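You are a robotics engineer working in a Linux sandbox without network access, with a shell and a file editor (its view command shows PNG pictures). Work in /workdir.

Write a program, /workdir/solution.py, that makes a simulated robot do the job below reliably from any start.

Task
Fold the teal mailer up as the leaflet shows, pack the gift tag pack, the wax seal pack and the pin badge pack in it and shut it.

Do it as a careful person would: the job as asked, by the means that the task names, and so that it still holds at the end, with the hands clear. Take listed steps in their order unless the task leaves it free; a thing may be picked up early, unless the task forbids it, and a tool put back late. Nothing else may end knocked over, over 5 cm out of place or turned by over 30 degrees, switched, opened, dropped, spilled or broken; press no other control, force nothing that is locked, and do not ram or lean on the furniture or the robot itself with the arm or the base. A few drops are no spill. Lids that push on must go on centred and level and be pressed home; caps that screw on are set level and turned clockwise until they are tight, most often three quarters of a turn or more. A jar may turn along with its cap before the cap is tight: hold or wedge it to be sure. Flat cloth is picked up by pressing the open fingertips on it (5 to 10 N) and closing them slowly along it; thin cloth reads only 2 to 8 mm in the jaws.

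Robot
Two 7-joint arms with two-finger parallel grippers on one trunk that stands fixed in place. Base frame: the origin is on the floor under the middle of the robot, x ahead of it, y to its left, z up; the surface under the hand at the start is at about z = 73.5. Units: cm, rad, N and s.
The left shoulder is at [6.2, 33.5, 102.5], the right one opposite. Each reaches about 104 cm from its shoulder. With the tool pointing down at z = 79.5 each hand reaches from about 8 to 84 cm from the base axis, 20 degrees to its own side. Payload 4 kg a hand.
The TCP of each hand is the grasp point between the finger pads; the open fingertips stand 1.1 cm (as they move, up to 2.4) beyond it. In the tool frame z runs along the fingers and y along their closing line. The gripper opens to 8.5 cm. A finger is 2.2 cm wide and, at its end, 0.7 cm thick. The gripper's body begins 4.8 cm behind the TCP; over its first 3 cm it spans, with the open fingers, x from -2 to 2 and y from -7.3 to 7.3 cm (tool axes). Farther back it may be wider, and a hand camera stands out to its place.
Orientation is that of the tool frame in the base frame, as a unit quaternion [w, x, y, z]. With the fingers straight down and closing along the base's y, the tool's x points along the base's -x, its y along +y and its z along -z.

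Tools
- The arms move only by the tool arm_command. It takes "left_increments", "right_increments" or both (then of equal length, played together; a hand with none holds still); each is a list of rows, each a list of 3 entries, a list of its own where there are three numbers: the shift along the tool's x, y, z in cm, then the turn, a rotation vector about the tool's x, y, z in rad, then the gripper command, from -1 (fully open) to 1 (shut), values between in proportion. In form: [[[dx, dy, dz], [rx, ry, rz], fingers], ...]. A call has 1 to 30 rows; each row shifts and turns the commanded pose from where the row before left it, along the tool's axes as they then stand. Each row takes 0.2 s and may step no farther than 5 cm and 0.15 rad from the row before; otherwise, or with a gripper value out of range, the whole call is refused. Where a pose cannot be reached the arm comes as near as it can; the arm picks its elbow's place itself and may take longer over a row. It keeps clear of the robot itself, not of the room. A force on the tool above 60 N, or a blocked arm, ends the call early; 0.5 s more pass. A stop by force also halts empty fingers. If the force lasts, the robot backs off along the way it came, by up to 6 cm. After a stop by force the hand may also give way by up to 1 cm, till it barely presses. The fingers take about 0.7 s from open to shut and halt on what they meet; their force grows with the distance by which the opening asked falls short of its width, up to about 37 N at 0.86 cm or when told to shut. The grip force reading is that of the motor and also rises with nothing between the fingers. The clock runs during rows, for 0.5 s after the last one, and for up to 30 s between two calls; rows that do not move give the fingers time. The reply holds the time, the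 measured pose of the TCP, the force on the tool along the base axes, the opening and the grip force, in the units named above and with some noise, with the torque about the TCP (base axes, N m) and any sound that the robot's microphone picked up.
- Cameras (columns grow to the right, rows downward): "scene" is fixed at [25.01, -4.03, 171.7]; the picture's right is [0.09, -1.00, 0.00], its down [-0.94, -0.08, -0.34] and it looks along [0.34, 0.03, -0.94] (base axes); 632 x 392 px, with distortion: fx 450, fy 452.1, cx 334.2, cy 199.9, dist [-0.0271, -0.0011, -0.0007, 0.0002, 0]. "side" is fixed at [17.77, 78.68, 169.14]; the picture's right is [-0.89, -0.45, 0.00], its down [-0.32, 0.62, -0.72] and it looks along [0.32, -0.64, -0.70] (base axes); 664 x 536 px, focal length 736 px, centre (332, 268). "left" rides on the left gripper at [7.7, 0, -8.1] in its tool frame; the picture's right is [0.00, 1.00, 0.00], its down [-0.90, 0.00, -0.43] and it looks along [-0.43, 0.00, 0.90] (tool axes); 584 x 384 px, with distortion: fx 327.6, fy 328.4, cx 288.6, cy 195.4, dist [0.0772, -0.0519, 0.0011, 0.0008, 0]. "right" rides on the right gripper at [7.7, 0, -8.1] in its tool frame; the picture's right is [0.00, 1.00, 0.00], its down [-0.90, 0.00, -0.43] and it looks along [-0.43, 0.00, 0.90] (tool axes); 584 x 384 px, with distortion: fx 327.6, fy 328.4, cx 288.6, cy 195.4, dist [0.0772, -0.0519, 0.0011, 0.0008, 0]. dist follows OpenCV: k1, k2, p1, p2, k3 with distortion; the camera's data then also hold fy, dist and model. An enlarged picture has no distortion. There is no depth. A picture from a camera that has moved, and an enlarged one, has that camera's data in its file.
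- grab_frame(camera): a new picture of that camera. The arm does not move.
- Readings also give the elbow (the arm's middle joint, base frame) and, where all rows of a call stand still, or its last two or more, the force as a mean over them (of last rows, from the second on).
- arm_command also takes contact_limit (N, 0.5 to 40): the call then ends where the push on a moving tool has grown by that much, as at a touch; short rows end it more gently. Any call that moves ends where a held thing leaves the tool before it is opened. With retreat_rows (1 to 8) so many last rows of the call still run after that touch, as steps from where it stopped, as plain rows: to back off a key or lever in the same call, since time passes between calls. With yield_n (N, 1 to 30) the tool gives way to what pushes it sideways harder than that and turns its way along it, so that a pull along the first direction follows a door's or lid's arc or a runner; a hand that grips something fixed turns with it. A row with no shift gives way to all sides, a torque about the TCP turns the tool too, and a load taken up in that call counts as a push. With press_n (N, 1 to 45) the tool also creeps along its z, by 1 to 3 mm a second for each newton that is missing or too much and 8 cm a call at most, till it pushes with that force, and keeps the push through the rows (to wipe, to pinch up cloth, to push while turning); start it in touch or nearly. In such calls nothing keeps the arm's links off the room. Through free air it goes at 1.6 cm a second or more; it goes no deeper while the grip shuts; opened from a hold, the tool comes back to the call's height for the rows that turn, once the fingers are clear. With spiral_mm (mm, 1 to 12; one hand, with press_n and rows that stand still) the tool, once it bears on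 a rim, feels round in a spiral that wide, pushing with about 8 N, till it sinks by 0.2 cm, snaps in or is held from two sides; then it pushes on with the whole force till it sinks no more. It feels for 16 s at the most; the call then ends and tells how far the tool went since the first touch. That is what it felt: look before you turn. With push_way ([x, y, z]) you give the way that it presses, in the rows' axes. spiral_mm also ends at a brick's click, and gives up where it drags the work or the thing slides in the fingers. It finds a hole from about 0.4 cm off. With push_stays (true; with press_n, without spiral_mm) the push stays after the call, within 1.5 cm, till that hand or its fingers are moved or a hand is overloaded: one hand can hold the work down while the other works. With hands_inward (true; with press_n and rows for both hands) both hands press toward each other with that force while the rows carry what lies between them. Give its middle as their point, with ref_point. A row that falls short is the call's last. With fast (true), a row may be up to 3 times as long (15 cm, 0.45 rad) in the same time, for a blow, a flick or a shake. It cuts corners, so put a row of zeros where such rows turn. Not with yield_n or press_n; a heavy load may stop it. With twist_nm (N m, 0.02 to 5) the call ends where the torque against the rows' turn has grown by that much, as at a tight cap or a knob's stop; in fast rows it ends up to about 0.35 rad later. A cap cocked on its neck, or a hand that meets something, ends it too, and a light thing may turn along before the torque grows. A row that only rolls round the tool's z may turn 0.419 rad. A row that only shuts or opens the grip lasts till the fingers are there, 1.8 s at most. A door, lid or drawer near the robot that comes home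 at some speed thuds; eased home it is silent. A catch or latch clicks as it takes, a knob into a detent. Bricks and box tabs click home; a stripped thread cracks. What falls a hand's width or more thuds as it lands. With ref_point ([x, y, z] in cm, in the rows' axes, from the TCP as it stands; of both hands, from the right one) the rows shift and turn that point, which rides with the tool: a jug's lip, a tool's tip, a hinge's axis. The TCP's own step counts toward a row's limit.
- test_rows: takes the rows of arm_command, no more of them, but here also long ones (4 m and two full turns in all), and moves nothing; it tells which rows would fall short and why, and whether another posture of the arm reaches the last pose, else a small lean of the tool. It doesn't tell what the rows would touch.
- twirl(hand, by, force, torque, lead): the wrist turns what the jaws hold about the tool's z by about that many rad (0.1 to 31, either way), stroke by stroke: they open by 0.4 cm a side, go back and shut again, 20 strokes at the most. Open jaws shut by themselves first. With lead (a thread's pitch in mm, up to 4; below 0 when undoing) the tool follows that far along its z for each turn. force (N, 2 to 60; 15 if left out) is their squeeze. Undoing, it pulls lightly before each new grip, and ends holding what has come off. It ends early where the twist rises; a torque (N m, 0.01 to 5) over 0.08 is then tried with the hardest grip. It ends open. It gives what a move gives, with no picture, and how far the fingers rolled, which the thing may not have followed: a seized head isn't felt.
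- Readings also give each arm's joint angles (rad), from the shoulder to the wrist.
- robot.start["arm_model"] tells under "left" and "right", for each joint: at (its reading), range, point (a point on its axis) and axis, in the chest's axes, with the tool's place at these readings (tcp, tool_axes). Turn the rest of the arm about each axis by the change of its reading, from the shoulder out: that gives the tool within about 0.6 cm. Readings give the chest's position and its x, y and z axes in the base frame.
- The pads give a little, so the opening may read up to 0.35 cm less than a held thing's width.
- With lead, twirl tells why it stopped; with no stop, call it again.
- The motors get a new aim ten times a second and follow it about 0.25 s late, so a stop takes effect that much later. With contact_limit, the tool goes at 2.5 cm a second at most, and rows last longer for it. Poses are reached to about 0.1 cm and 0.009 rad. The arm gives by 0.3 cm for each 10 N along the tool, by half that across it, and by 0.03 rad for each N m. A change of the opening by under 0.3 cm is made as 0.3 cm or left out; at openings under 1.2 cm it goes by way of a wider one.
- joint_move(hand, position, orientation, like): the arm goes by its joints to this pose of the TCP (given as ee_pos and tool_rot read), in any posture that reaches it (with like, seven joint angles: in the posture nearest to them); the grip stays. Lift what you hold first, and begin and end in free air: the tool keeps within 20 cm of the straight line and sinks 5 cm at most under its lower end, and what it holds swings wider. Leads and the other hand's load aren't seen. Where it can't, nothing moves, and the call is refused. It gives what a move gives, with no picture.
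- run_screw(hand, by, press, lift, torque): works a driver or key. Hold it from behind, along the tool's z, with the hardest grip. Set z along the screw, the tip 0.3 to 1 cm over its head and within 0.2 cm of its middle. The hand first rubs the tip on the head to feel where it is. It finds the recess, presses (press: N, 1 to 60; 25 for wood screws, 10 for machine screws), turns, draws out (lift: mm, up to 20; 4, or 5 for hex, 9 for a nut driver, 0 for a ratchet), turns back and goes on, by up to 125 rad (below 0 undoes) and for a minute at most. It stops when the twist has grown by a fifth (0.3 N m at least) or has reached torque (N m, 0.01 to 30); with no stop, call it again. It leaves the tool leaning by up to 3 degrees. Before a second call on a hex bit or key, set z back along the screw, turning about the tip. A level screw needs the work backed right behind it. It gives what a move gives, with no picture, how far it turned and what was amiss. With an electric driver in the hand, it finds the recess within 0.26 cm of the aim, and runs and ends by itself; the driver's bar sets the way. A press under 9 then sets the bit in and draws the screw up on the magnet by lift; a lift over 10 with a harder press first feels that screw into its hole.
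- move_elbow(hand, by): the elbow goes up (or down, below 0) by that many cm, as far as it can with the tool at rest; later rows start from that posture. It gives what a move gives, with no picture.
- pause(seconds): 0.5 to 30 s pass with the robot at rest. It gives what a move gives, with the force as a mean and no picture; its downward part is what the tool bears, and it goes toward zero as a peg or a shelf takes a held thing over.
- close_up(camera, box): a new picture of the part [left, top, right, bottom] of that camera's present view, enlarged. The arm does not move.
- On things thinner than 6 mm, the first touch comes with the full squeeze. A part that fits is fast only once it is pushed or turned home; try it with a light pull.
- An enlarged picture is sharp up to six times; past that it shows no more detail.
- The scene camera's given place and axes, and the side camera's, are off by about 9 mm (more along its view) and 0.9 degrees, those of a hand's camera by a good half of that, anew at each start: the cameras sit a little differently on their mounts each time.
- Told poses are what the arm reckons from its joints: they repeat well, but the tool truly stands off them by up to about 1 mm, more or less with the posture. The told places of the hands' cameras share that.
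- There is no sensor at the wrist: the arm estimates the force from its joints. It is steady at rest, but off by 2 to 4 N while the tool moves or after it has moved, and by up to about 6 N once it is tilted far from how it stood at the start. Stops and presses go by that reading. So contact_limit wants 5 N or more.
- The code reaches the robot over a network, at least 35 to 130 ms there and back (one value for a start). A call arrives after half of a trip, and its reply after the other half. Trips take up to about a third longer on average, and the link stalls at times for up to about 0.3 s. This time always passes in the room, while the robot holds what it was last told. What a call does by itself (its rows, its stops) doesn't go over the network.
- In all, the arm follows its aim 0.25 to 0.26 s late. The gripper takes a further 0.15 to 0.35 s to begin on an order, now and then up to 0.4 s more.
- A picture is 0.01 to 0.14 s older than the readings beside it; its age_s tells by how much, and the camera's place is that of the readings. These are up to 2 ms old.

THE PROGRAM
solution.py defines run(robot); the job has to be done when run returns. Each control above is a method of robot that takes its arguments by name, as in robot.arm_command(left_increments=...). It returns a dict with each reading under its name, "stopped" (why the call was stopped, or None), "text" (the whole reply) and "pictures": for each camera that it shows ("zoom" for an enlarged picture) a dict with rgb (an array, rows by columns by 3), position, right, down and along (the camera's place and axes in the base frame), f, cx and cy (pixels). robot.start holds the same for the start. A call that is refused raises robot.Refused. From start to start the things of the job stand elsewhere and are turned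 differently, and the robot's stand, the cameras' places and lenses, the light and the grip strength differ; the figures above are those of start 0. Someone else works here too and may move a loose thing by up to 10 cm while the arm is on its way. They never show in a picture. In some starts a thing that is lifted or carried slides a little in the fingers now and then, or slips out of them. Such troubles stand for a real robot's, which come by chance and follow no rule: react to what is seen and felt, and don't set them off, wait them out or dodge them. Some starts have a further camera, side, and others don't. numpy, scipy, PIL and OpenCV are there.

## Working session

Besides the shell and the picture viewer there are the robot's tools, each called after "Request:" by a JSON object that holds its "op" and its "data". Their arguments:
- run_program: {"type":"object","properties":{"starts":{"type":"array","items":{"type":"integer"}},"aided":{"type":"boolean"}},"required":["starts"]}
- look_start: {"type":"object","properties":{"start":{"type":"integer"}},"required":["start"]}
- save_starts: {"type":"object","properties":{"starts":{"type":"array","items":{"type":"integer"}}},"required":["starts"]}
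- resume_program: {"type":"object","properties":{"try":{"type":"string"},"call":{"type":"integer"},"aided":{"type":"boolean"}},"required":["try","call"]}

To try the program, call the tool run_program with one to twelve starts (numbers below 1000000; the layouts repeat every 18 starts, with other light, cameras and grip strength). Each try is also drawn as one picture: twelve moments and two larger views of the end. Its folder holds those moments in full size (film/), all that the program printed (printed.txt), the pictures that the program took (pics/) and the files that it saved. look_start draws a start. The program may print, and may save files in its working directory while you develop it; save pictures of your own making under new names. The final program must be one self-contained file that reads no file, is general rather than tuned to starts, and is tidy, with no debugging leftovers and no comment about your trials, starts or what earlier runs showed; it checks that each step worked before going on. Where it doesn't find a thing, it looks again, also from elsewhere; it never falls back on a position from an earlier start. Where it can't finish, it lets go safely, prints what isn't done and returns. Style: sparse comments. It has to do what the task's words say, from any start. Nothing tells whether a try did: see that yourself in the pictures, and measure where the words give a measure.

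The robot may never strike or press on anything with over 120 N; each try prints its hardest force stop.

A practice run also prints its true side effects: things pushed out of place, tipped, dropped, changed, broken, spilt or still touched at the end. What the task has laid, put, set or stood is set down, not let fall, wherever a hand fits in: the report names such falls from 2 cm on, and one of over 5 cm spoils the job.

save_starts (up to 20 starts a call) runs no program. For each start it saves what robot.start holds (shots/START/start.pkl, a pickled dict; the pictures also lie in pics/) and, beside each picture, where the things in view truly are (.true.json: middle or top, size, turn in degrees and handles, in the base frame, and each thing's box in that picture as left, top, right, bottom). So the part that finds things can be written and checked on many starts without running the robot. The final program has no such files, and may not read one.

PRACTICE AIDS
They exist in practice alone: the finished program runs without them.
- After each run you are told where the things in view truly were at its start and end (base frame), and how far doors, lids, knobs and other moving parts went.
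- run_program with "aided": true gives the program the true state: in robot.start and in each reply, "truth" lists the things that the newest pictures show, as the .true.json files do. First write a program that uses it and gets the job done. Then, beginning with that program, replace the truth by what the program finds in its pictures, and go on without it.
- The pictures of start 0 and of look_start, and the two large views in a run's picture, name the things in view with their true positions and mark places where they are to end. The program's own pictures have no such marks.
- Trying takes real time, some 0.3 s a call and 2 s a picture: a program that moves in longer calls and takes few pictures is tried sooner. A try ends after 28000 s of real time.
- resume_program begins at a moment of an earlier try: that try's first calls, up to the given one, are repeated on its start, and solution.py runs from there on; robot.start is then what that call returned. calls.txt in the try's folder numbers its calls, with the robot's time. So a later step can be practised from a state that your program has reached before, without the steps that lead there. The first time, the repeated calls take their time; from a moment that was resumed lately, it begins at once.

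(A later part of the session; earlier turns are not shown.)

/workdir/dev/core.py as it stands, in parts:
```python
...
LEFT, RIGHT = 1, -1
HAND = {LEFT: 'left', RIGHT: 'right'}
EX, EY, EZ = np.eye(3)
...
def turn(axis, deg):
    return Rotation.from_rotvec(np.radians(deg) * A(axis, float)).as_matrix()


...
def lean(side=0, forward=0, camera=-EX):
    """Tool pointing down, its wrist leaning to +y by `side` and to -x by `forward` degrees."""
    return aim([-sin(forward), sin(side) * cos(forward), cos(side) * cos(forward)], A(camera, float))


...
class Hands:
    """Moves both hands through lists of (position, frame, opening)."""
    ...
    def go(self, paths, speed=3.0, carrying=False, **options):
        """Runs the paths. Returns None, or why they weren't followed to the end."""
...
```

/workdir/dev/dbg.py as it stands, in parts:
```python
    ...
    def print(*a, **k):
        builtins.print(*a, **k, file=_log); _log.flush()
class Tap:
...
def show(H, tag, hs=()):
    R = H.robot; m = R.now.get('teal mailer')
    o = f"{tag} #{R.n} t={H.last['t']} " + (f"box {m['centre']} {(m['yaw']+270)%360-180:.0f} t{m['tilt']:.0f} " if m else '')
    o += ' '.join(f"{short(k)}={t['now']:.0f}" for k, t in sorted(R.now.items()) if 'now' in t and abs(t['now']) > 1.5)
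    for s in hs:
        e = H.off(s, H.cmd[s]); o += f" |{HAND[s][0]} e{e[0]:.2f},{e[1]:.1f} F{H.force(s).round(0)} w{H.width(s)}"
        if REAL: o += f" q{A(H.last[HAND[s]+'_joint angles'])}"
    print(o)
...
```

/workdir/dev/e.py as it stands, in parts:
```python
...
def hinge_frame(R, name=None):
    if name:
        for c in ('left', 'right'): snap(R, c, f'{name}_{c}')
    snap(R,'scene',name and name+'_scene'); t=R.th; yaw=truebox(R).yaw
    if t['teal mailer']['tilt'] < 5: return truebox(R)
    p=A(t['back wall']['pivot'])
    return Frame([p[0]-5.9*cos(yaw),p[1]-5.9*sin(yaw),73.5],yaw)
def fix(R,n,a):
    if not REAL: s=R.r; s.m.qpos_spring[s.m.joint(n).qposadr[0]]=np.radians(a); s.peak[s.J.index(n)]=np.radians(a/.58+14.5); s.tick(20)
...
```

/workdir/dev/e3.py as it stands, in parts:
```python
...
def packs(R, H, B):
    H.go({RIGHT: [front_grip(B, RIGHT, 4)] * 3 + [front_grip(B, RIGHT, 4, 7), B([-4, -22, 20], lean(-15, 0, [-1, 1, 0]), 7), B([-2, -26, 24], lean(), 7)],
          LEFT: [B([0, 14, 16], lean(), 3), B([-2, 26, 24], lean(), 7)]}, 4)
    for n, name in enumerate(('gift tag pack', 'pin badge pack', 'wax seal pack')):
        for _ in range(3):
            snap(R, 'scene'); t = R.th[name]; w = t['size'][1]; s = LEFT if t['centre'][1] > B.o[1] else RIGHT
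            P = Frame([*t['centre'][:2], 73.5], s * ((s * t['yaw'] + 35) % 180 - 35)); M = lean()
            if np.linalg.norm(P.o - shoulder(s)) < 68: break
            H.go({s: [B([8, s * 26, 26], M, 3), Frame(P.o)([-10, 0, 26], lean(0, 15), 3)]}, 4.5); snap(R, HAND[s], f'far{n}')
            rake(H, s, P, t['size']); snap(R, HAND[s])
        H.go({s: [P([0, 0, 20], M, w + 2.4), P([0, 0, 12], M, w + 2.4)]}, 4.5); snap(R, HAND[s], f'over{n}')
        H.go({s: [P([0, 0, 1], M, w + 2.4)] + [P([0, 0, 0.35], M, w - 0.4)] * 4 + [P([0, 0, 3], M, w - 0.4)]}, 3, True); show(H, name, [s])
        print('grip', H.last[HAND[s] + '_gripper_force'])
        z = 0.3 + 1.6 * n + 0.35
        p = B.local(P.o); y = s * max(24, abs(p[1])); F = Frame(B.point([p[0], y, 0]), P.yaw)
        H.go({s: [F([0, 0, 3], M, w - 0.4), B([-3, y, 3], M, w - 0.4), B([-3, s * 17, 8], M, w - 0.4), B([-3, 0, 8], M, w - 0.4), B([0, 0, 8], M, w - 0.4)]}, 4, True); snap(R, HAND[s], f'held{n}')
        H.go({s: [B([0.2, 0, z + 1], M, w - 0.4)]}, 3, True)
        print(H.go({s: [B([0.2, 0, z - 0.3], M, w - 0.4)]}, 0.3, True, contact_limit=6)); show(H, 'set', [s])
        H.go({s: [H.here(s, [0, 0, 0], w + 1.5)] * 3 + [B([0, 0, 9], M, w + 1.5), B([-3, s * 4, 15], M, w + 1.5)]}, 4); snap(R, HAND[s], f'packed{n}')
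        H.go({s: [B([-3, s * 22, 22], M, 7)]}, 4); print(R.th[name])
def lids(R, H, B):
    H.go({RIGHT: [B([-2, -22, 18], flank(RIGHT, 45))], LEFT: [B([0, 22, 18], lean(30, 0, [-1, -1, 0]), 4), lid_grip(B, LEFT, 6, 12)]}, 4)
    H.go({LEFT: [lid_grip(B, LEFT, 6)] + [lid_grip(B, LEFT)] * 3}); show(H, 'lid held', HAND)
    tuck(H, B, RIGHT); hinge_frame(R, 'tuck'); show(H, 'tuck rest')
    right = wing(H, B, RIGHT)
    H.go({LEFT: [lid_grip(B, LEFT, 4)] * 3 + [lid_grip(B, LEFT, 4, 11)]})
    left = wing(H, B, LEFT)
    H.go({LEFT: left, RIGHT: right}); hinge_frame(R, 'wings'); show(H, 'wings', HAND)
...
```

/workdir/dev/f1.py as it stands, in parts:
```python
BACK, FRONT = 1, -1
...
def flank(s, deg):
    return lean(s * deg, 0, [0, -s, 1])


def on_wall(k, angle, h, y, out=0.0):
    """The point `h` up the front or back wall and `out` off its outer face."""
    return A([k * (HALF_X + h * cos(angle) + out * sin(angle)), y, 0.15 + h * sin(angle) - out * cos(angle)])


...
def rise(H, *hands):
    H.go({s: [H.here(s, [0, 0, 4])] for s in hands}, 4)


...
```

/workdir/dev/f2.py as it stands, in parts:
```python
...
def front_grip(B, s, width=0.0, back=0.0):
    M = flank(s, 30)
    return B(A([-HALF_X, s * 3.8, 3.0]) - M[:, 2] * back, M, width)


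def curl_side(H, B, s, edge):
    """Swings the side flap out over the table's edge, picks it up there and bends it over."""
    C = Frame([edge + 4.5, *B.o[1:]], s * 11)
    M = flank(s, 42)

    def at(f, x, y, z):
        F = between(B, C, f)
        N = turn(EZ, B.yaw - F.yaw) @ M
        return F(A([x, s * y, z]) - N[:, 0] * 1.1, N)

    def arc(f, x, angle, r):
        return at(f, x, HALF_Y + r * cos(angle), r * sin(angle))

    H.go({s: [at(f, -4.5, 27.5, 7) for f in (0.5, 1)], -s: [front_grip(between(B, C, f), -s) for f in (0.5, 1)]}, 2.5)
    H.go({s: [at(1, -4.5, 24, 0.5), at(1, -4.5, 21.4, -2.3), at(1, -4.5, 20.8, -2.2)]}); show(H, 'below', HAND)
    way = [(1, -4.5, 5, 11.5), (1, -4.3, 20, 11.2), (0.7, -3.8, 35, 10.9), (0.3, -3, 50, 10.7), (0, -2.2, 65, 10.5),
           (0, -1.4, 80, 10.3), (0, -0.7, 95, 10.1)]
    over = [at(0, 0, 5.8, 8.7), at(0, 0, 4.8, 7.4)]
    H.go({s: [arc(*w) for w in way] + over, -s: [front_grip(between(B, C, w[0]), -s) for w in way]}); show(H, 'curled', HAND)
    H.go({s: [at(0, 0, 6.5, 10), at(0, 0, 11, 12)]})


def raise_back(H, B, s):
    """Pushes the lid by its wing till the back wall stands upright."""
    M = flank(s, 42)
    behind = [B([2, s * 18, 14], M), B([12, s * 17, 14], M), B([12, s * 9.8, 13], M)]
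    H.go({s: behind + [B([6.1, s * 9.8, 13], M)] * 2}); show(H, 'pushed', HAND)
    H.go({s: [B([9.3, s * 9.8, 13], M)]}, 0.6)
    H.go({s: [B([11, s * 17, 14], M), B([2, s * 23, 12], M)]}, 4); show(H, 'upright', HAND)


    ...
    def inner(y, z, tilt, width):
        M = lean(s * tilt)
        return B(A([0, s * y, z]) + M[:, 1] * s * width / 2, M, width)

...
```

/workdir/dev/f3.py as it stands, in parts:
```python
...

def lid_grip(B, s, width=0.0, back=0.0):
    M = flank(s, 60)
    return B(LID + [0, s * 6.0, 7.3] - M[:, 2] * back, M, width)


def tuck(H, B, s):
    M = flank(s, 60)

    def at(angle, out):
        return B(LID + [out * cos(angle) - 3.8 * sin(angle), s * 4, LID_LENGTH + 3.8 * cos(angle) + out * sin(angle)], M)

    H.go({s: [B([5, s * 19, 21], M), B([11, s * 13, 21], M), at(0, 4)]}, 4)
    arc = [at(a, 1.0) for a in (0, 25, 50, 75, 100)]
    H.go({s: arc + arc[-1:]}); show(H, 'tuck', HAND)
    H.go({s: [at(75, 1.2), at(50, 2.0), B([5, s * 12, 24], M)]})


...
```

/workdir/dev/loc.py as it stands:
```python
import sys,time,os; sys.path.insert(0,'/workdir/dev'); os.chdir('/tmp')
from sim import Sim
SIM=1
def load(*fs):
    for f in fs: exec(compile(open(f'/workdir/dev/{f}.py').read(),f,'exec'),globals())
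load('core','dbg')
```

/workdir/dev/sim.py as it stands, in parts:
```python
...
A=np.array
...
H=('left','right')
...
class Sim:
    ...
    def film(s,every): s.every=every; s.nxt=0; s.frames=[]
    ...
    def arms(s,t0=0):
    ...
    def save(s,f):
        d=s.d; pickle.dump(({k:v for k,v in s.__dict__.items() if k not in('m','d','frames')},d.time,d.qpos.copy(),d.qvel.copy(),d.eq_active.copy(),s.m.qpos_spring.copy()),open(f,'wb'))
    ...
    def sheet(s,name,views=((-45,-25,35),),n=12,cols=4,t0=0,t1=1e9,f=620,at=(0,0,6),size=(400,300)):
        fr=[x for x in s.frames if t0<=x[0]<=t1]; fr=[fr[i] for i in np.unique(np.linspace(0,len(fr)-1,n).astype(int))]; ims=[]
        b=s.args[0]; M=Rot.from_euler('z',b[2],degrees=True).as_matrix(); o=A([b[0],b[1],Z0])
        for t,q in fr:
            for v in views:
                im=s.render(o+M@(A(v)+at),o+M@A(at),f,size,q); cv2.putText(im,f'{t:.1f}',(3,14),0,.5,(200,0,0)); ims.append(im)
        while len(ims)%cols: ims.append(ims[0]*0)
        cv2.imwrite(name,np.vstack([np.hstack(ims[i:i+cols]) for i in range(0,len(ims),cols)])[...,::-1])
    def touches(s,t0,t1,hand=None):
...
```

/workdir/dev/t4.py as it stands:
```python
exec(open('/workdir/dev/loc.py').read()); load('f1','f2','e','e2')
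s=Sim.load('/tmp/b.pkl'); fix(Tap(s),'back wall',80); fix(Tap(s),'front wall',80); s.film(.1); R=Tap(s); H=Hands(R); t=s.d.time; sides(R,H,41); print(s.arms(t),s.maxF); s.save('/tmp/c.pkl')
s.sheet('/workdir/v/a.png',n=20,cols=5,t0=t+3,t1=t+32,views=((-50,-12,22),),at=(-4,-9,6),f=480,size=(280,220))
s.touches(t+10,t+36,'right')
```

View /workdir/runs/019_start9/film.png

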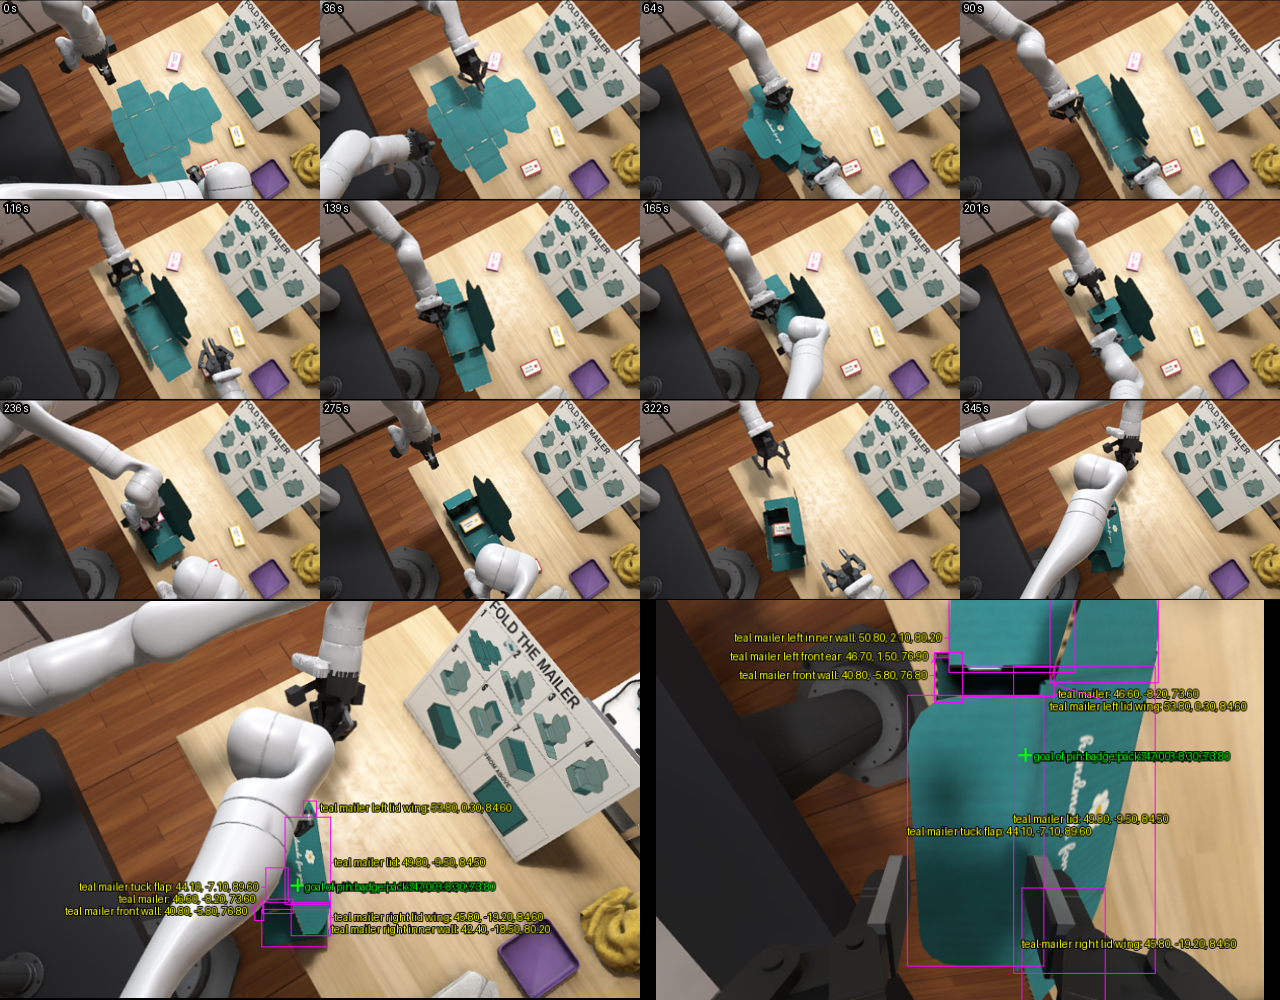

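```bash
cd /workdir; sed -n '95,104p' runs/019_start9/calls.txt | cut -c1-100; grep -A0 -E '^#(24|25|26) ' runs/019_start9/calls_full.txt | cut -c1-300; awk '/^#24 /,/^#25 /' runs/019_start9/calls_full.txt | cut -c1-260 | grep -v -E 'joint|elbow|truth|chest' | head -30; grep -i -E 'sound|click|thud|microph' runs/019_start9/calls_full.txt | cut -c1-200 | head; grep '  #' runs/019_start9/log.txt | cut -c1-220 | head -20
```

```text
95 162.7 s arm_command
96 163.9 s arm_command
97 165.0 s arm_command
98 166.0 s arm_command
99 167.8 s arm_command
100 169.1 s arm_command
101 170.6 s arm_command
102 172.3 s arm_command
103 172.4 s grab_frame
104 172.5 s grab_frame
#24 arm_command t: 167.8
--
#25 arm_command t: 169.1
--
#26 arm_command t: 170.6
#24 arm_command t: 167.8
left_ee_pos: [45.45, -0.8, 78.61]
left_tool_rot: [-0.185, -0.677, 0.688, -0.181]
left_force: [0.3, -2.5, -0.4]
left_torque: [0.31, -0.03, -0.1]
left_width: 0.29
left_gripper_force: 25.7
right_ee_pos: [51.0, -14.6, 78.71]
right_tool_rot: [-0.004, 0.008, 1.0, -0.002]
right_force: [0.9, 1.8, 0.1]
right_torque: [-0.07, 0.23, 0.06]
right_width: 2.2
right_gripper_force: 0.8
stopped in row 2 (right hand): the held thing left the tool; the commanded pose is now the measured one
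#25 arm_command t: 169.1
```

```bash
cd /workdir; python3 - <<'E'
s=open('dev/f2.py').read()
a=s.index("def raise_back")
s=s[:a].replace("over = [at(0, 0, 5.8, 8.7), at(0, 0, 4.8, 7.4)]","over = [at(0, 0, 5.8, 8.9), at(0, 0, 5.0, 8.1)]")+'''def inner(B, s, y, z, tilt, width):
    """Pose that straddles a side wall, given by the fingertip inside the box."""
    M = lean(s * tilt)
    return B(A([0, s * y, z]) + M[:, 1] * s * width / 2, M, width)


def roll_side(H, B, s):
    """Raises the outer wall and rolls the inner wall over the ears."""
    def both(a, b):
        d = A(a) - b
        return inner(B, s, *a, np.degrees(np.arctan2(d[1], -d[0])), np.hypot(*d))

    H.go({s: [B([0, s * 24, 10], lean(s * 35, 0, [-1, -s * .8, 0]), 3), inner(B, s, 20, 7.6, 30, 8.4)]}, 4)
    H.go({s: [inner(B, s, y, z, 30, 8.4) for y, z in ((14.5, 7.6), (11, 8.2), (9.4, 8.1))]}); show(H, 'up', HAND)
    for a, b in (((8, 7.8), (12.7, 4.6)), ((6.4, 7.6), (10.9, 4.5)), ((5.2, 7.2), (9.65, 4.2)), ((5.1, 5.8), (9.55, 3.6)), ((5.8, 4.3), (9.55, 3.1)),
                 ((6.9, 3.2), (9.5, 2.9))):
        H.go({s: [both(a, b)] * 2}, 1.5); show(H, str(a), [s])


def raise_back(H, B, s):
    """Lets go of the front wall and pushes the lid by its wing till the back wall stands upright."""
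    M = flank(s, 42)
    H.go({s: [front_grip(B, s, 3)] * 3 + [front_grip(B, s, 3, 7), B([-4, s * 16, 14], M), B([0, s * 18, 14], M), B([12, s * 17, 14], M), B([12, s * 9.8, 13], M)]}, 4)
    show(H, 'behind', HAND)
    H.go({s: [B([6.5, s * 9.8, 13], M)]}, 1.5); show(H, 'pushed', HAND)


def lock_side(H, B, s):
    """Pushes the inner wall down and out till its tabs are in the slots."""
    for w in ((7.6, 2.7, -3, 2.2), (8.1, 2.1, -8, 1.9), (8.4, 1.5, -8, 1.58), (8.6, 1.1, -8, 1.26)):
        H.go({s: [inner(B, s, *w)] * 3}); show(H, str(w), [s])
    H.go({s: [inner(B, s, 7.5, 1.8, 0, 3)] * 3 + [inner(B, s, 7.5, 9, 0, 3)]}); show(H, 'open', HAND)
'''
open('dev/f2.py','w').write(s)
open('dev/e2.py','w').write('''def finish_side(R, H, B, s):
    raise_back(H, B, -s); lock_side(H, B, s)
    H.go({-s: [B([11, -s * 10, 13], flank(-s, 42)), B([11, -s * 17, 14], flank(-s, 42)), B([-2, -s * 23, 12], flank(-s, 42))]}, 4)
    B = hinge_frame(R, f'locked{s}'); show(H, 'locked'); return B
def one_side(R, H, B, s, edge):
    H.go({-s: [B([-3, -s * 11, 13], flank(-s, 25), 4), front_grip(B, -s, 5, 7), front_grip(B, -s, 5)] + [front_grip(B, -s)] * 3}); show(H, 'gripped', HAND)
    curl_side(H, B, s, edge); hinge_frame(R, f'curled{s}'); show(H, 'curled')
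    roll_side(H, B, s)
    return finish_side(R, H, B, s)
def sides(R, H, edge):
    B = hinge_frame(R)
    H.loaded.add(LEFT); rise(H, LEFT); H.go({LEFT: [B([-2, 16, 13], flank(LEFT, 35), 5)], RIGHT: [B([-3, -24, 10], flank(RIGHT, 42))]}, 4)
    for s in (RIGHT, LEFT): B = one_side(R, H, B, s, edge)
    return B
''')
open('dev/t4.py','w').write('''exec(open('/workdir/dev/loc.py').read()); load('f1','f2','e','e2')
s=Sim.load('/tmp/b.pkl'); s.m.geom_friction[[g for g in range(s.m.ngeom) if s.m.geom_contype[g]==1 and g>0],0]=.7
fix(Tap(s),'back wall',79); fix(Tap(s),'front wall',80); s.film(.1); R=Tap(s); H=Hands(R); t=s.d.time; sides(R,H,41); print(s.arms(t),s.maxF); s.save('/tmp/c.pkl')
s.touches(t+10,t+40)
''')
E
timeout 280 python3 -u dev/t4.py 2>&1 | ./C 'lfe|rfe|llw|rlw' 190
```

```text
gripped #4 t=112.2 box [47.1, -4.6] 4 bw=78 fw=90 lbe=94 rbe=94 |l e0.06,0.2 F[ 0 -0 0] w0.28 |r e0.02,0.0 F[ 0 -0 0] w0
below #6 t=115.8 box [45.5, -4.6] -11 bw=78 fw=90 lbe=93 rbe=94 |l e0.06,0.2 F[-0 -0 0] w0.28 |r e0.04,0.0 F[ 0 -0 0] w0
curled #7 t=119.0 box [47.1, -4.6] 4 t1 bw=79 fw=89 lbe=93 rbe=93 riw=41 row=84 rwt=58 |l e0.07,0.2 F[ 0 1 -0] w0.28 |r e0.12,0.1 F[-1 -1 2] w0
curled #11 t=120.2 box [47.1, -4.6] 4 t1 bw=78 fw=89 lbe=93 rbe=93 riw=23 row=50 rwt=34
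up #13 t=124.9 box [47.1, -4.5] 4 t1 bw=78 fw=89 lbe=92 rbe=93 riw=32 row=68 rwt=46 |l e0.05,0.1 F[-0 0 -0] w0.28 |r e0.09,0.1 F[ 0 -1 1] w8.4
(8, 7.8) #14 t=126.1 box [47.1, -4.5] 4 t1 bw=78 fw=89 lbe=92 rbe=93 riw=37 row=74 rwt=51 |r e0.08,0.1 F[-0 -1 1] w5.69
(6.4, 7.6) #15 t=127.3 box [47.1, -4.5] 4 t1 bw=78 fw=89 lbe=92 rbe=93 riw=36 row=84 rwt=51 |r e0.07,0.1 F[-1 -1 1] w5.47
(5.2, 7.2) #16 t=128.3 box [47.1, -4.5] 4 t1 bw=79 fw=89 lbe=92 rbe=93 riw=39 row=86 rwt=54 |r e0.07,0.1 F[-1 -1 1] w5.37
(5.1, 5.8) #17 t=129.2 box [47.1, -4.5] 4 t1 bw=79 fw=89 lbe=92 rbe=93 riw=48 row=87 rwt=63 |r e0.08,0.1 F[ 0 -0 2] w4.97
(5.8, 4.3) #18 t=130.4 box [47.1, -4.5] 4 t1 bw=79 fw=89 lbe=92 rbe=89 riw=68 row=87 rwt=66 |r e0.09,0.1 F[-0 -0 2] w3.94
(6.9, 3.2) #19 t=131.6 box [47.1, -4.6] 4 t1 bw=79 fw=89 lbe=92 rbe=89 riw=84 row=88 rwt=72 |r e0.10,0.1 F[-1 1 2] w2.62
behind #20 t=135.6 box [47.2, -4.7] 4 bw=79 fw=85 lbe=92 rbe=89 riw=83 row=88 rwt=72 |l e0.11,0.0 F[ 0 -0 -0] w0 |r e0.06,0.0 F[0 0 1] w2.63
pushed #21 t=137.0 box [47.1, -4.6] 5 bw=80 fw=85 lbe=92 lid=15 rbe=89 riw=83 row=88 rwt=72 |l e0.07,0.0 F[ 0 0 -0] w0 |r e0.06,0.1 F[-1 0 1] w2.63
(7.6, 2.7, -3, 2.2) #22 t=138.3 box [47.0, -4.7] 5 bw=80 fw=84 lbe=92 lid=13 rbe=90 riw=91 row=89 rwt=74 |r e0.15,0.1 F[ 0 -0 4] w2.22
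(8.1, 2.1, -8, 1.9) #23 t=139.5 box [47.0, -4.7] 5 bw=80 fw=84 lbe=92 lid=12 rbe=92 riw=99 row=90 rwt=76 |r e0.21,0.2 F[ 0 -1 5] w1.92
(8.4, 1.5, -8, 1.58) #24 t=140.7 box [47.0, -4.7] 5 bw=80 fw=84 lbe=92 lid=12 rbe=90 riw=101 row=90 rwt=78 |r e0.24,0.2 F[ 0 -2 7] w1.61
(8.6, 1.1, -8, 1.26) #25 t=141.9 box [47.0, -4.6] 5 bw=81 fw=84 lbe=92 lid=12 rbe=90 riw=101 row=90 rwt=80 |r e0.40,1.2 F[ 1 -3 12] w1.37
open #26 t=143.7 box [46.9, -6.3, 78.7] 4 t14 bw=82 fw=84 lbe=92 lid=22 rbe=89 riw=86 row=88 rwt=69 |l e0.11,0.0 F[1 2 0] w0 |r e0.09,0.1 F[-1 -2 -1] w3.02
locked #30 t=145.8 box [44.7, -6.3, 79.4] 2 t48 bw=82 fw=83 lbe=92 liw=2 low=8 lid=2 rbe=89 riw=85 row=88 rwt=69
 click
gripped #31 t=151.0 box [45.9, -4.8, 79.6] -88 t86 bw=86 fw=82 lbe=92 liw=2 lwt=2 rbe=90 riw=99 row=89 rwt=81 |l e0.06,0.0 F[ 0 0 -0] w0 |r e0.04,0.0 F[-1 0 0] w0.94
below #33 t=154.4 box [48.2, -4.3, 79.5] -79 t86 bw=86 fw=82 lbe=92 liw=2 lwt=2 rbe=90 riw=104 row=90 rwt=76 |l e0.07,0.0 F[ 0 0 -0] w0 |r e0.07,0.1 F[ 1 -0 2] w0.93
curled #34 t=157.0 box [45.8, -4.7, 79.5] -88 t86 bw=86 fw=82 lbe=92 liw=2 lwt=2 rbe=90 riw=107 row=90 rwt=73 |l e0.09,0.0 F[ 0 0 -0] w0 |r e0.05,0.1 F[-1 -0 2] w0.91
curled #38 t=158.1 box [45.8, -4.7, 79.5] -87 t86 bw=86 fw=82 lbe=92 liw=2 lwt=2 rbe=90 riw=108 row=90 rwt=72
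up #40 t=162.9 box [45.8, -4.7, 79.5] -88 t86 bw=86 fw=82 lbe=92 liw=2 lwt=2 rbe=90 riw=109 row=90 rwt=71 |l e0.08,0.0 F[ 0 0 -0] w8.4 |r e0.06,0.1 F[ 0 -0 1] w0.91
(8, 7.8) #41 t=164.1 box [45.9, -4.7, 79.5] -88 t86 bw=86 fw=82 lbe=92 liw=2 lwt=2 rbe=90 riw=110 row=90 rwt=70 |l e0.06,0.0 F[ 0 0 -0] w5.69
(6.4, 7.6) #42 t=165.3 box [45.9, -4.7, 79.5] -88 t86 bw=86 fw=82 lbe=92 liw=2 lwt=2 rbe=90 riw=110 row=90 rwt=70 |l e0.07,0.0 F[ 0 0 -0] w5.46
(5.2, 7.2) #43 t=166.2 box [45.9, -4.7, 79.5] -88 t86 bw=86 fw=82 lbe=92 liw=2 lwt=2 rbe=90 riw=110 row=90 rwt=70 |l e0.07,0.0 F[ 0 0 -0] w5.37
(5.1, 5.8) #44 t=167.2 box [45.9, -4.7, 79.5] -88 t86 bw=86 fw=82 lbe=92 liw=2 lwt=2 rbe=90 riw=110 row=90 rwt=70 |l e0.06,0.0 F[ 0 0 -0] w4.96
(5.8, 4.3) #45 t=168.4 box [45.9, -4.7, 79.5] -88 t86 bw=86 fw=82 lbe=92 liw=2 lwt=2 rbe=90 riw=111 row=90 rwt=70 |l e0.07,0.0 F[ 0 0 -0] w3.94
(6.9, 3.2) #46 t=169.6 box [45.9, -4.7, 79.5] -88 t86 bw=86 fw=82 lbe=92 liw=2 lwt=2 rbe=90 riw=111 row=90 rwt=69 |l e0.07,0.0 F[ 0 0 -0] w2.62
behind #47 t=173.6 box [45.8, -4.7, 79.5] -88 t86 bw=86 fw=82 lbe=92 liw=2 lwt=2 rbe=90 riw=99 row=89 rwt=80 |l e0.07,0.0 F[ 0 0 -0] w2.62 |r e0.09,0.0 F[-0 -0 0] w0
pushed #48 t=174.9 box [45.8, -4.7, 79.5] -88 t86 bw=86 fw=82 lbe=92 liw=2 lwt=2 rbe=90 riw=99 row=89 rwt=80 |l e0.07,0.0 F[ 0 0 -0] w2.62 |r e0.04,0.0 F[-0 -0 0] w0
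(7.6, 2.7, -3, 2.2) #49 t=176.3 box [45.9, -4.9, 79.6] -88 t88 bw=87 fw=82 lbe=92 liw=2 lwt=2 rbe=90 riw=98 row=89 rwt=82 |l e0.06,0.0 F[-0 0 0] w2.2
(8.1, 2.1, -8, 1.9) #50 t=177.5 box [45.9, -5.1, 79.8] -88 t89 bw=88 fw=82 lbe=92 liw=2 lwt=2 lid=2 rbe=90 riw=98 row=89 rwt=82 |l e0.07,0.0 F[-0 0 0] w1.9
(8.4, 1.5, -8, 1.58) #51 t=178.7 box [45.9, -4.9, 79.6] -88 t88 bw=88 fw=82 lbe=92 liw=2 lwt=2 lid=2 rbe=90 riw=98 row=89 rwt=82 |l e0.07,0.0 F[-0 0 0] w1.58
(8.6, 1.1, -8, 1.26) #52 t=179.9 box [45.8, -4.9, 79.6] -88 t88 bw=88 fw=82 lbe=92 liw=2 lwt=2 lid=2 rbe=90 riw=98 row=89 rwt=82 |l e0.07,0.0 F[-0 0 0] w1.26
open #53 t=181.6 box [45.8, -4.9, 79.6] -88 t88 bw=88 fw=82 lbe=92 liw=2 lwt=2 lid=2 rbe=90 riw=98 row=89 rwt=82 |l e0.02,0.0 F[-0 0 0] w3.0 |r e0.02,0.0 F[-0 -0 0] w0
locked #57 t=183.8 box [45.8, -4.9, 79.6] -88 t88 bw=88 fw=82 lbe=92 liw=2 lwt=2 lid=2 rbe=90 riw=98 row=89 rwt=82
l: short 0.0@112.4 q6min -0.02 q7max 2.57 q4max 2.32; r: short 0.0@155.8 q6min 0.21 q7max 2.73 q4max 2.26; arm gap 19.4@131.8 35.02292228466829
117.3 l:pad0-fw l:pad1-fw r:pad0-riw | 117.6 l:pad0-fw l:pad1-fw r:pad0-riw r:pad1-riw | 117.8 l:pad0-fw l:pad1-fw r:pad0-riw | 117.9 l:pad0-fw l:pad1-fw r:pad0-riw r:pad1-riw | 118.0 l:pad0
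```

```bash
cd /workdir; python3 - <<'E'
s=open('dev/f2.py').read()
a=s.index("def raise_back"); b=s.index("def lock_side")
s=s[:a]+'''def lid_grip(B, s, angle=90, width=0.0, back=0.0, down=0.0):
    """Pose that takes the lid across its wing while the back wall stands at `angle`."""
    M = turn(EY, 90 - angle) @ flank(s, 60)
    return B(on_wall(BACK, angle, 13.6, s * 6.0) - M[:, 2] * back - EZ * down, M, width)


def hold_lid(H, B, s):
    """Takes the lid, bears down on it and sets the back wall upright."""
    H.go({s: [lid_grip(B, s, 82, 7, 12)]}, 4)
    H.go({s: [lid_grip(B, s, 82, 7)] + [lid_grip(B, s, 82)] * 3}); show(H, 'lid held', [s])
    H.go({s: [lid_grip(B, s, a, down=0.25) for a in (82, 82, 86, 91)]}); show(H, 'upright', [s])


def free_lid(H, B, s):
    H.go({s: [lid_grip(B, s, 86, down=0.1)] + [lid_grip(B, s, 86, 5)] * 3 + [lid_grip(B, s, 86, 5, 11)]})


'''+s[b:]
s=s.replace("inner(B, s, 7.5, 1.8, 0, 3)] * 3 + [inner(B, s, 7.5, 9, 0, 3)]","inner(B, s, 6.6, 1.8, 0, 5)] * 3 + [inner(B, s, 6, 9, 0, 8)]")
open('dev/f2.py','w').write(s)
s=open('dev/f3.py').read()
a=s.index("def lid_grip"); b=s.index("def tuck")
open('dev/f3.py','w').write(s[:a]+s[b:])
s=open('dev/e3.py').read()
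s=s.replace("""H.go({RIGHT: [front_grip(B, RIGHT, 4)] * 3 + [front_grip(B, RIGHT, 4, 7), B([-4, -22, 20]""","H.go({RIGHT: [B([-4, -22, 20]")
s=s.replace(""", lid_grip(B, LEFT, 6, 12)]}, 4)
    H.go({LEFT: [lid_grip(B, LEFT, 6)] + [lid_grip(B, LEFT)] * 3}); show(H, 'lid held', HAND)""","""]}, 4)
    hold_lid(H, B, LEFT)""").replace("H.go({LEFT: [lid_grip(B, LEFT, 4)] * 3 + [lid_grip(B, LEFT, 4, 11)]})","H.go({LEFT: [lid_grip(B, LEFT, 90, 4)] * 3 + [lid_grip(B, LEFT, 90, 4, 11)]})")
open('dev/e3.py','w').write(s)
open('dev/e2.py','w').write('''def finish_side(R, H, B, s):
    H.go({-s: [front_grip(B, -s, 3)] * 3 + [front_grip(B, -s, 3, 7), B([-3, -s * 19, 18], flank(-s, 50), 5)], s: [B([0, s * 23, 12], flank(s, 42))]}, 4)
    hold_lid(H, B, -s); roll_side(H, B, s); lock_side(H, B, s); free_lid(H, B, -s)
    B = hinge_frame(R, f'locked{s}'); show(H, 'locked'); return B
def one_side(R, H, B, s, edge):
    H.go({-s: [B([-3, -s * 11, 13], flank(-s, 25), 4), front_grip(B, -s, 5, 7), front_grip(B, -s, 5)] + [front_grip(B, -s)] * 3}); show(H, 'gripped', HAND)
    curl_side(H, B, s, edge); hinge_frame(R, f'curled{s}'); show(H, 'curled')
    return finish_side(R, H, B, s)
def sides(R, H, edge):
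    B = hinge_frame(R)
    H.loaded.add(LEFT); rise(H, LEFT); H.go({LEFT: [B([-2, 16, 13], flank(LEFT, 35), 5)], RIGHT: [B([-3, -24, 10], flank(RIGHT, 42))]}, 4)
    for s in (RIGHT, LEFT): B = one_side(R, H, B, s, edge)
    return B
''')
E
timeout 280 python3 -u dev/t4.py 2>&1 | ./C 'lfe|rfe|lbe|rbe' 160
```

```text
gripped #4 t=112.2 box [47.1, -4.6] 4 bw=78 fw=90 llw=26 |l e0.06,0.2 F[ 0 -0 0] w0.28 |r e0.02,0.0 F[ 0 -0 0] w0
below #6 t=115.8 box [45.5, -4.6] -11 bw=78 fw=90 llw=26 |l e0.06,0.2 F[-0 -0 0] w0.28 |r e0.04,0.0 F[ 0 -0 0] w0
curled #7 t=119.0 box [47.1, -4.6] 4 t1 bw=79 fw=89 llw=26 riw=41 row=84 rwt=58 |l e0.07,0.2 F[ 0 1 -0] w0.28 |r e0.12,0.1 F[-1 -1 2] w0
curled #11 t=120.2 box [47.1, -4.6] 4 t1 bw=78 fw=89 llw=26 riw=23 row=50 rwt=34
lid held #14 t=126.9 box [46.9, -4.5] 4 bw=81 fw=83 riw=19 row=41 rwt=29 |l e0.05,0.0 F[ 0 -0 -0] w0.29
upright #15 t=128.3 box [46.9, -4.5] 4 bw=89 fw=83 lid=2 riw=19 row=41 rwt=29 |l e0.28,0.1 F[ 1 0 10] w0.29
up #17 t=133.0 box [46.9, -4.5] 4 bw=90 fw=83 lid=2 riw=32 row=67 rwt=46 |l e0.27,0.2 F[ 1 -1 9] w0.29 |r e0.09,0.1 F[ 0 -1 1] w8.4
(8, 7.8) #18 t=134.2 box [46.9, -4.5] 4 bw=90 fw=83 lid=2 riw=37 row=71 rwt=52 |r e0.07,0.1 F[ 0 -1 1] w5.69
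(6.4, 7.6) #19 t=135.4 box [46.9, -4.5] 4 bw=89 fw=83 lid=2 riw=39 row=77 rwt=53 |r e0.07,0.1 F[ 1 -0 1] w5.47
(5.2, 7.2) #20 t=136.4 box [46.9, -4.4] 4 bw=89 fw=83 lid=2 riw=40 rlw=4 row=79 rwt=53 |r e0.51,2.0 F[ -1 -14 9] w5.37
(5.1, 5.8) #21 t=137.4 box [47.0, -4.1] 5 bw=87 fw=83 lid=5 riw=51 rlw=12 row=74 rwt=59 |r e0.98,4.7 F[ -3 -29 18] w4.97
(5.8, 4.3) #22 t=138.5 box [46.9, -4.1] 5 bw=85 fw=83 lid=7 riw=103 rlw=16 row=76 rwt=17 |r e1.47,4.7 F[ -1 -15 45] w4.12
(6.9, 3.2) #23 t=139.5 box [47.0, -4.3] 5 bw=89 fw=83 lid=2 riw=118 rlw=5 row=80 |r e0.00,0.0 F[-0 2 6] w3.95
(7.6, 2.7, -3, 2.2) #24 t=140.6 box [47.0, -4.4] 5 bw=90 fw=85 riw=118 rlw=5 row=84 |r e0.00,0.0 F[0 5 7] w3.92
(8.1, 2.1, -8, 1.9) #25 t=141.7 box [47.1, -4.5] 5 bw=90 fw=86 riw=118 rlw=5 row=87 |r e0.00,0.0 F[0 8 6] w3.92
(8.4, 1.5, -8, 1.58) #26 t=142.6 box [47.1, -4.6] 5 bw=90 fw=87 riw=118 rlw=5 row=88 |r e0.00,0.0 F[0 8 7] w3.94
(8.6, 1.1, -8, 1.26) #27 t=143.5 box [47.1, -4.7] 5 bw=90 fw=88 riw=118 rlw=5 row=89 |r e0.00,0.0 F[0 8 8] w3.94
open #28 t=144.4 box [47.1, -4.7] 5 bw=89 fw=89 lid=2 riw=84 rlw=3 row=86 rwt=33 |l e0.29,0.9 F[ 1 -7 10] w0.29 |r e0.00,0.0 F[-2 0 5] w5.01
locked #32 t=147.0 box [47.1, -4.6] 5 bw=81 fw=86 llw=15 riw=80 rlw=3 row=81 rwt=37
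gripped #33 t=151.1 box [46.9, -3.4] 1 bw=81 fw=84 llw=15 riw=84 rlw=3 row=55 rwt=36 |l e0.07,0.0 F[ 0 -0 0] w5.0 |r e0.00,0.0 F[1 1 8] w5.01
below #35 t=155.0 box [46.7, -3.5, 75.5] 0 t18 bw=82 fw=84 llw=15 riw=84 rlw=3 row=57 rwt=36 |l e0.02,0.0 F[ 0 -0 0] w0 |r e0.01,0.0 F[ 4 1 14] w0
curled #36 t=155.8 box [46.6, -3.5, 75.7] 0 t20 bw=83 fw=85 llw=15 riw=84 rlw=3 row=58 rwt=36 |l e0.00,0.0 F[ 0 -0 0] w0 |r e0.00,0.0 F[ 2 -1 8] w0
curled #40 t=158.2 box [48.0, -4.5, 75.9] -10 t23 bw=83 fw=85 llw=18 riw=83 rlw=2 row=60 rwt=36
lid held #43 t=163.6 box [46.6, -6.1, 74.0] 5 t2 bw=76 fw=82 llw=18 lid=6 riw=63 row=43 rwt=22 |r e0.07,0.1 F[-0 1 1] w0.29
upright #44 t=164.9 box [46.5, -6.2, 73.9] 5 t2 bw=84 fw=82 llw=18 low=-2 lid=7 riw=63 row=43 rwt=22 |r e0.35,0.2 F[ 1 3 15] w0.28
up #46 t=169.7 box [46.5, -6.2, 73.9] 5 t1 bw=85 fw=82 llw=18 low=-2 lid=7 riw=63 row=43 rwt=22 |l e0.01,0.0 F[ 0 0 -0] w8.4 |r e0.16,0.2 F[0 2 6] w0.29
(8, 7.8) #47 t=170.9 box [46.5, -6.2, 73.9] 5 t1 bw=85 fw=82 llw=18 low=-2 lid=6 riw=63 row=43 rwt=22 |l e0.02,0.0 F[ 0 0 -0] w5.69
(6.4, 7.6) #48 t=172.1 box [46.5, -6.2, 73.9] 5 t1 bw=85 fw=82 llw=18 low=-2 lid=6 riw=63 row=43 rwt=22 |l e0.01,0.0 F[ 0 0 -0] w5.46
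(5.2, 7.2) #49 t=173.0 box [46.5, -6.2, 73.9] 5 t1 bw=85 fw=82 llw=18 low=-2 lid=6 riw=63 row=43 rwt=22 |l e0.01,0.0 F[ 0 0 -0] w5.37
(5.1, 5.8) #50 t=174.0 box [46.9, -6.5] 4 bw=85 fw=82 llw=28 lid=6 riw=63 row=43 rwt=22 |l e0.26,2.1 F[-6 11 2] w4.96
(5.8, 4.3) #51 t=175.2 box [46.6, -6.5] 5 bw=86 fw=82 llw=42 lid=5 riw=63 row=42 rwt=22 |l e0.02,0.2 F[1 1 0] w3.94
(6.9, 3.2) #52 t=176.4 box [46.7, -6.9] 5 bw=85 fw=82 llw=49 lid=7 riw=63 row=42 rwt=22 |l e0.30,2.7 F[-1 14 5] w2.62
(7.6, 2.7, -3, 2.2) #53 t=177.8 box [46.7, -7.2] 5 bw=85 fw=82 llw=49 lid=7 riw=63 row=42 rwt=21 |l e0.68,7.2 F[-2 30 16] w2.21
(8.1, 2.1, -8, 1.9) #54 t=178.9 box [46.7, -7.2] 6 bw=82 fw=82 llw=50 lid=11 riw=63 row=42 rwt=21 |l e1.05,10.2 F[-1 37 30] w1.91
(8.4, 1.5, -8, 1.58) #55 t=180.1 box [46.9, -7.3] 7 bw=80 fw=82 llw=49 lid=18 riw=63 row=42 rwt=21 |l e1.31,10.3 F[-4 37 41] w1.59
(8.6, 1.1, -8, 1.26) #56 t=181.2 box [46.9, -7.3] 7 t1 bw=83 fw=82 llw=47 lid=13 riw=63 rlw=-2 row=42 rwt=21 |l e0.00,0.0 F[-0 8 11] w1.26
open #57 t=183.1 box [45.9, -5.0, 75.1] 6 t9 bw=80 fw=82 llw=45 lid=11 riw=63 row=42 rwt=21 |l e0.46,0.9 F[ 2 2 -4] w8.0 |r e0.34,0.8 F[-1 -3 11] w0.28
locked #61 t=185.7 box [45.4, -6.0, 74.9] 13 t8 bw=79 fw=82 llw=23 low=-2 lid=12 riw=63 row=42 rwt=21
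l: short 0.0@154.0 q6min -0.05 q7max 2.81 q4max 2.33; r: short 0.0@152.2 q6min 0.41 q7max 2.72 q4max 2.14; arm gap 22.9@119.0 69.52371379699468
117.3 l:pad0-fw l:pad1-fw r:pad0-riw | 117.6 l:pad0-fw l:pad1-fw r:pad0-riw r:pad1-riw | 117.8 l:pad0-fw l:pad1-fw r:pad0-riw | 117.9 l:pad0-fw l:pad1-fw r:pad0
```

```bash
cd /workdir; python3 - <<'E'
s=open('dev/f2.py').read()
s=s.replace("""    M = lean(s * tilt)
    return B(A([0, s * y, z])""","""    M = lean(s * tilt, 12)
    return B(A([0, s * y, z])""")
open('dev/f2.py','w').write(s)
E
timeout 280 python3 -u dev/t4.py 2>&1 | ./C 'lfe|rfe|lbe|rbe' 160 | grep -v -E '^\((8,|6.4|5.2)'
```

```text
gripped #4 t=112.2 box [47.1, -4.6] 4 bw=78 fw=90 llw=26 |l e0.06,0.2 F[ 0 -0 0] w0.28 |r e0.02,0.0 F[ 0 -0 0] w0
below #6 t=115.8 box [45.5, -4.6] -11 bw=78 fw=90 llw=26 |l e0.06,0.2 F[-0 -0 0] w0.28 |r e0.04,0.0 F[ 0 -0 0] w0
curled #7 t=119.0 box [47.1, -4.6] 4 t1 bw=79 fw=89 llw=26 riw=41 row=84 rwt=58 |l e0.07,0.2 F[ 0 1 -0] w0.28 |r e0.12,0.1 F[-1 -1 2] w0
curled #11 t=120.2 box [47.1, -4.6] 4 t1 bw=78 fw=89 llw=26 riw=23 row=50 rwt=34
lid held #14 t=126.9 box [46.9, -4.5] 4 bw=81 fw=83 riw=19 row=41 rwt=29 |l e0.05,0.0 F[ 0 -0 -0] w0.29
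upright #15 t=128.3 box [46.9, -4.5] 4 bw=89 fw=83 lid=2 riw=19 row=41 rwt=29 |l e0.28,0.1 F[ 1 0 10] w0.29
up #17 t=133.0 box [46.9, -4.5] 4 bw=89 fw=83 lid=2 riw=32 row=69 rwt=46 |l e0.27,0.2 F[ 1 1 10] w0.29 |r e0.09,0.1 F[ 0 -1 1] w8.4
(5.1, 5.8) #21 t=137.4 box [46.9, -4.5] 4 bw=89 fw=83 lid=2 riw=51 row=85 rwt=61 |r e0.09,0.1 F[ 1 -1 2] w4.97
(5.8, 4.3) #22 t=138.5 box [46.9, -4.5] 4 bw=89 fw=84 lid=2 riw=64 row=85 rwt=70 |r e0.10,0.1 F[0 0 2] w3.94
(6.9, 3.2) #23 t=139.7 box [46.9, -4.5] 4 bw=89 fw=84 lid=2 riw=85 row=88 rwt=72 |r e0.09,0.1 F[0 1 2] w2.62
(7.6, 2.7, -3, 2.2) #24 t=141.1 box [46.9, -4.5] 4 bw=89 fw=84 lid=2 riw=88 row=89 rwt=81 |r e0.09,0.1 F[0 2 2] w2.21
(8.1, 2.1, -8, 1.9) #25 t=142.3 box [46.9, -4.5] 4 bw=89 fw=84 lid=2 riw=88 row=89 rwt=89 |r e0.08,0.1 F[-0 2 2] w1.91
 click
(8.4, 1.5, -8, 1.58) #26 t=143.5 box [46.9, -4.5] 4 bw=89 fw=84 lid=2 riw=88 row=89 rwt=92 |r e0.13,0.2 F[0 4 4] w1.59
(8.6, 1.1, -8, 1.26) #27 t=144.6 box [46.9, -4.5] 4 bw=89 fw=84 lid=2 riw=90 row=90 rwt=91 |r e0.38,1.0 F[1 8 8] w1.35
open #28 t=146.6 box [46.9, -4.5] 4 bw=89 fw=84 lid=2 riw=88 row=89 rwt=92 |l e0.28,0.2 F[ 0 3 10] w0.29 |r e0.03,0.0 F[0 0 0] w8.0
locked #32 t=149.2 box [46.9, -4.5] 4 bw=89 fw=84 llw=15 lid=-3 riw=88 row=89 rwt=91
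gripped #33 t=154.4 box [46.9, -4.6] 4 bw=83 fw=90 llw=15 riw=88 row=89 rwt=91 |l e0.07,0.0 F[-0 0 0] w5.0 |r e0.03,0.1 F[-0 -0 -0] w0.28
below #35 t=158.9 box [45.5, -4.6] 11 bw=83 fw=90 llw=16 riw=88 row=89 rwt=91 |l e0.07,0.0 F[-0 0 0] w0 |r e0.04,0.1 F[-0 0 0] w0.28
curled #36 t=162.1 box [46.9, -4.6] 4 bw=83 fw=90 liw=42 llw=16 low=82 lwt=57 riw=88 row=89 rwt=91 |l e0.15,0.1 F[-2 0 2] w0 |r e0.04,0.3 F[ 1 -1 -0] w0.28
curled #40 t=163.3 box [46.9, -4.6] 4 bw=83 fw=90 liw=24 llw=16 low=49 lwt=34 riw=88 row=89 rwt=91
lid held #43 t=170.0 box [47.0, -4.6] 4 bw=83 fw=90 liw=19 llw=16 low=40 lwt=28 riw=88 row=89 rwt=91 |r e0.03,0.0 F[ 0 0 -0] w0.29
upright #44 t=171.4 box [47.0, -4.6] 4 bw=91 fw=84 liw=19 llw=16 low=40 lwt=28 riw=88 row=89 rwt=91 |r e0.23,0.1 F[1 1 9] w0.29
up #46 t=176.2 box [45.1, -5.9, 74.8] 4 t9 bw=82 fw=82 llw=-5 low=60 lwt=85 lid=19 riw=92 row=90 rwt=88 tf=-2 |l e0.16,0.1 F[-1 4 2] w8.4 |r e0.33,0.2 F[ 3 -11 
(5.1, 5.8) #50 t=180.5 box [45.1, -5.8, 74.5] 4 t7 bw=82 fw=82 liw=46 llw=-5 low=86 lwt=76 lid=16 riw=92 row=90 rwt=88 tf=-2 |l e0.15,0.2 F[-1 0 3] w4.97
(5.8, 4.3) #51 t=181.7 box [45.2, -5.6, 74.4] 4 t7 bw=82 fw=82 liw=64 llw=-5 low=88 lwt=83 lid=16 riw=92 row=90 rwt=88 tf=-2 |l e0.10,0.1 F[ 0 -1 1] w3.94
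(6.9, 3.2) #52 t=182.9 box [45.3, -5.5, 74.1] 4 t4 bw=82 fw=82 liw=80 llw=-5 low=89 lwt=88 lid=13 riw=92 row=90 rwt=88 tf=-2 |l e0.12,0.1 F[ 1 -2 2] w2.62
(7.6, 2.7, -3, 2.2) #53 t=184.2 box [45.4, -5.5, 74.0] 4 t4 bw=82 fw=82 liw=89 llw=-5 low=89 lwt=90 lid=12 riw=92 row=90 rwt=88 tf=-2 |l e0.12,0.1 F[ 1 -2 2] w2
 click
(8.1, 2.1, -8, 1.9) #54 t=185.4 box [45.5, -5.3] 4 t2 bw=82 fw=82 liw=90 llw=-5 low=89 lwt=91 lid=10 riw=92 row=90 rwt=88 tf=-2 |l e0.28,0.5 F[ 3 -9 5] w1.93
(8.4, 1.5, -8, 1.58) #55 t=186.6 box [45.6, -5.2] 4 bw=82 fw=83 liw=90 llw=-5 low=89 lwt=91 lid=8 riw=92 row=90 rwt=88 tf=-2 |l e0.53,0.9 F[ 4 -14 11] w1.63
(8.6, 1.1, -8, 1.26) #56 t=187.8 box [45.7, -5.2] 4 bw=82 fw=83 liw=90 llw=-5 low=89 lwt=91 lid=9 riw=92 row=90 rwt=88 tf=-2 |l e0.82,1.7 F[ 8 -19 22] w1.39
open #57 t=189.8 box [45.7, -5.2, 73.9] 4 t2 bw=82 fw=83 liw=89 llw=-5 low=89 lwt=90 lid=11 riw=92 row=90 rwt=88 tf=-2 |l e0.02,0.0 F[ 0 -0 0] w8.0 |r e0.07,0.1
locked #61 t=192.3 box [46.4, -5.2] 4 bw=82 fw=83 liw=89 llw=-5 low=89 lwt=90 lid=11 riw=92 row=90 rwt=88 tf=-2
l: short 0.0@112.4 q6min -0.20 q7max 2.65 q4max 2.32; r: short 0.0@132.6 q6min 0.14 q7max 2.69 q4max 2.14; arm gap 22.9@162.2 60.560702277261875
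117.3 l:pad0-fw l:pad1-fw r:pad0-riw | 117.6 l:pad0-fw l:pad1-fw r:pad0-riw r:pad1-riw | 117.8 l:pad0-fw l:pad1-fw r:pad0-riw | 117.9 l:pad0-fw l:pad1-fw r:pad0
```

```bash
cd /workdir; python3 - <<'E'
s=open('dev/t4.py').read()
s=s.replace("s.touches(t+10,t+40)","s.touches(171,177,'left'); s.sheet('/workdir/v/a.png',n=15,cols=5,t0=171.5,t1=176.2,views=((-55,0,3),),at=(0,12,8),f=420,size=(270,200))")
open('dev/t4.py','w').write(s)
E
timeout 280 python3 -u dev/t4.py 2>&1 | tail -1
```

```text
171.1 | 175.3 l:pad1-liw | 175.5 l:foll1-liw l:pad1-liw | 176.1 | 176.2 l:pad1-liw | 
```

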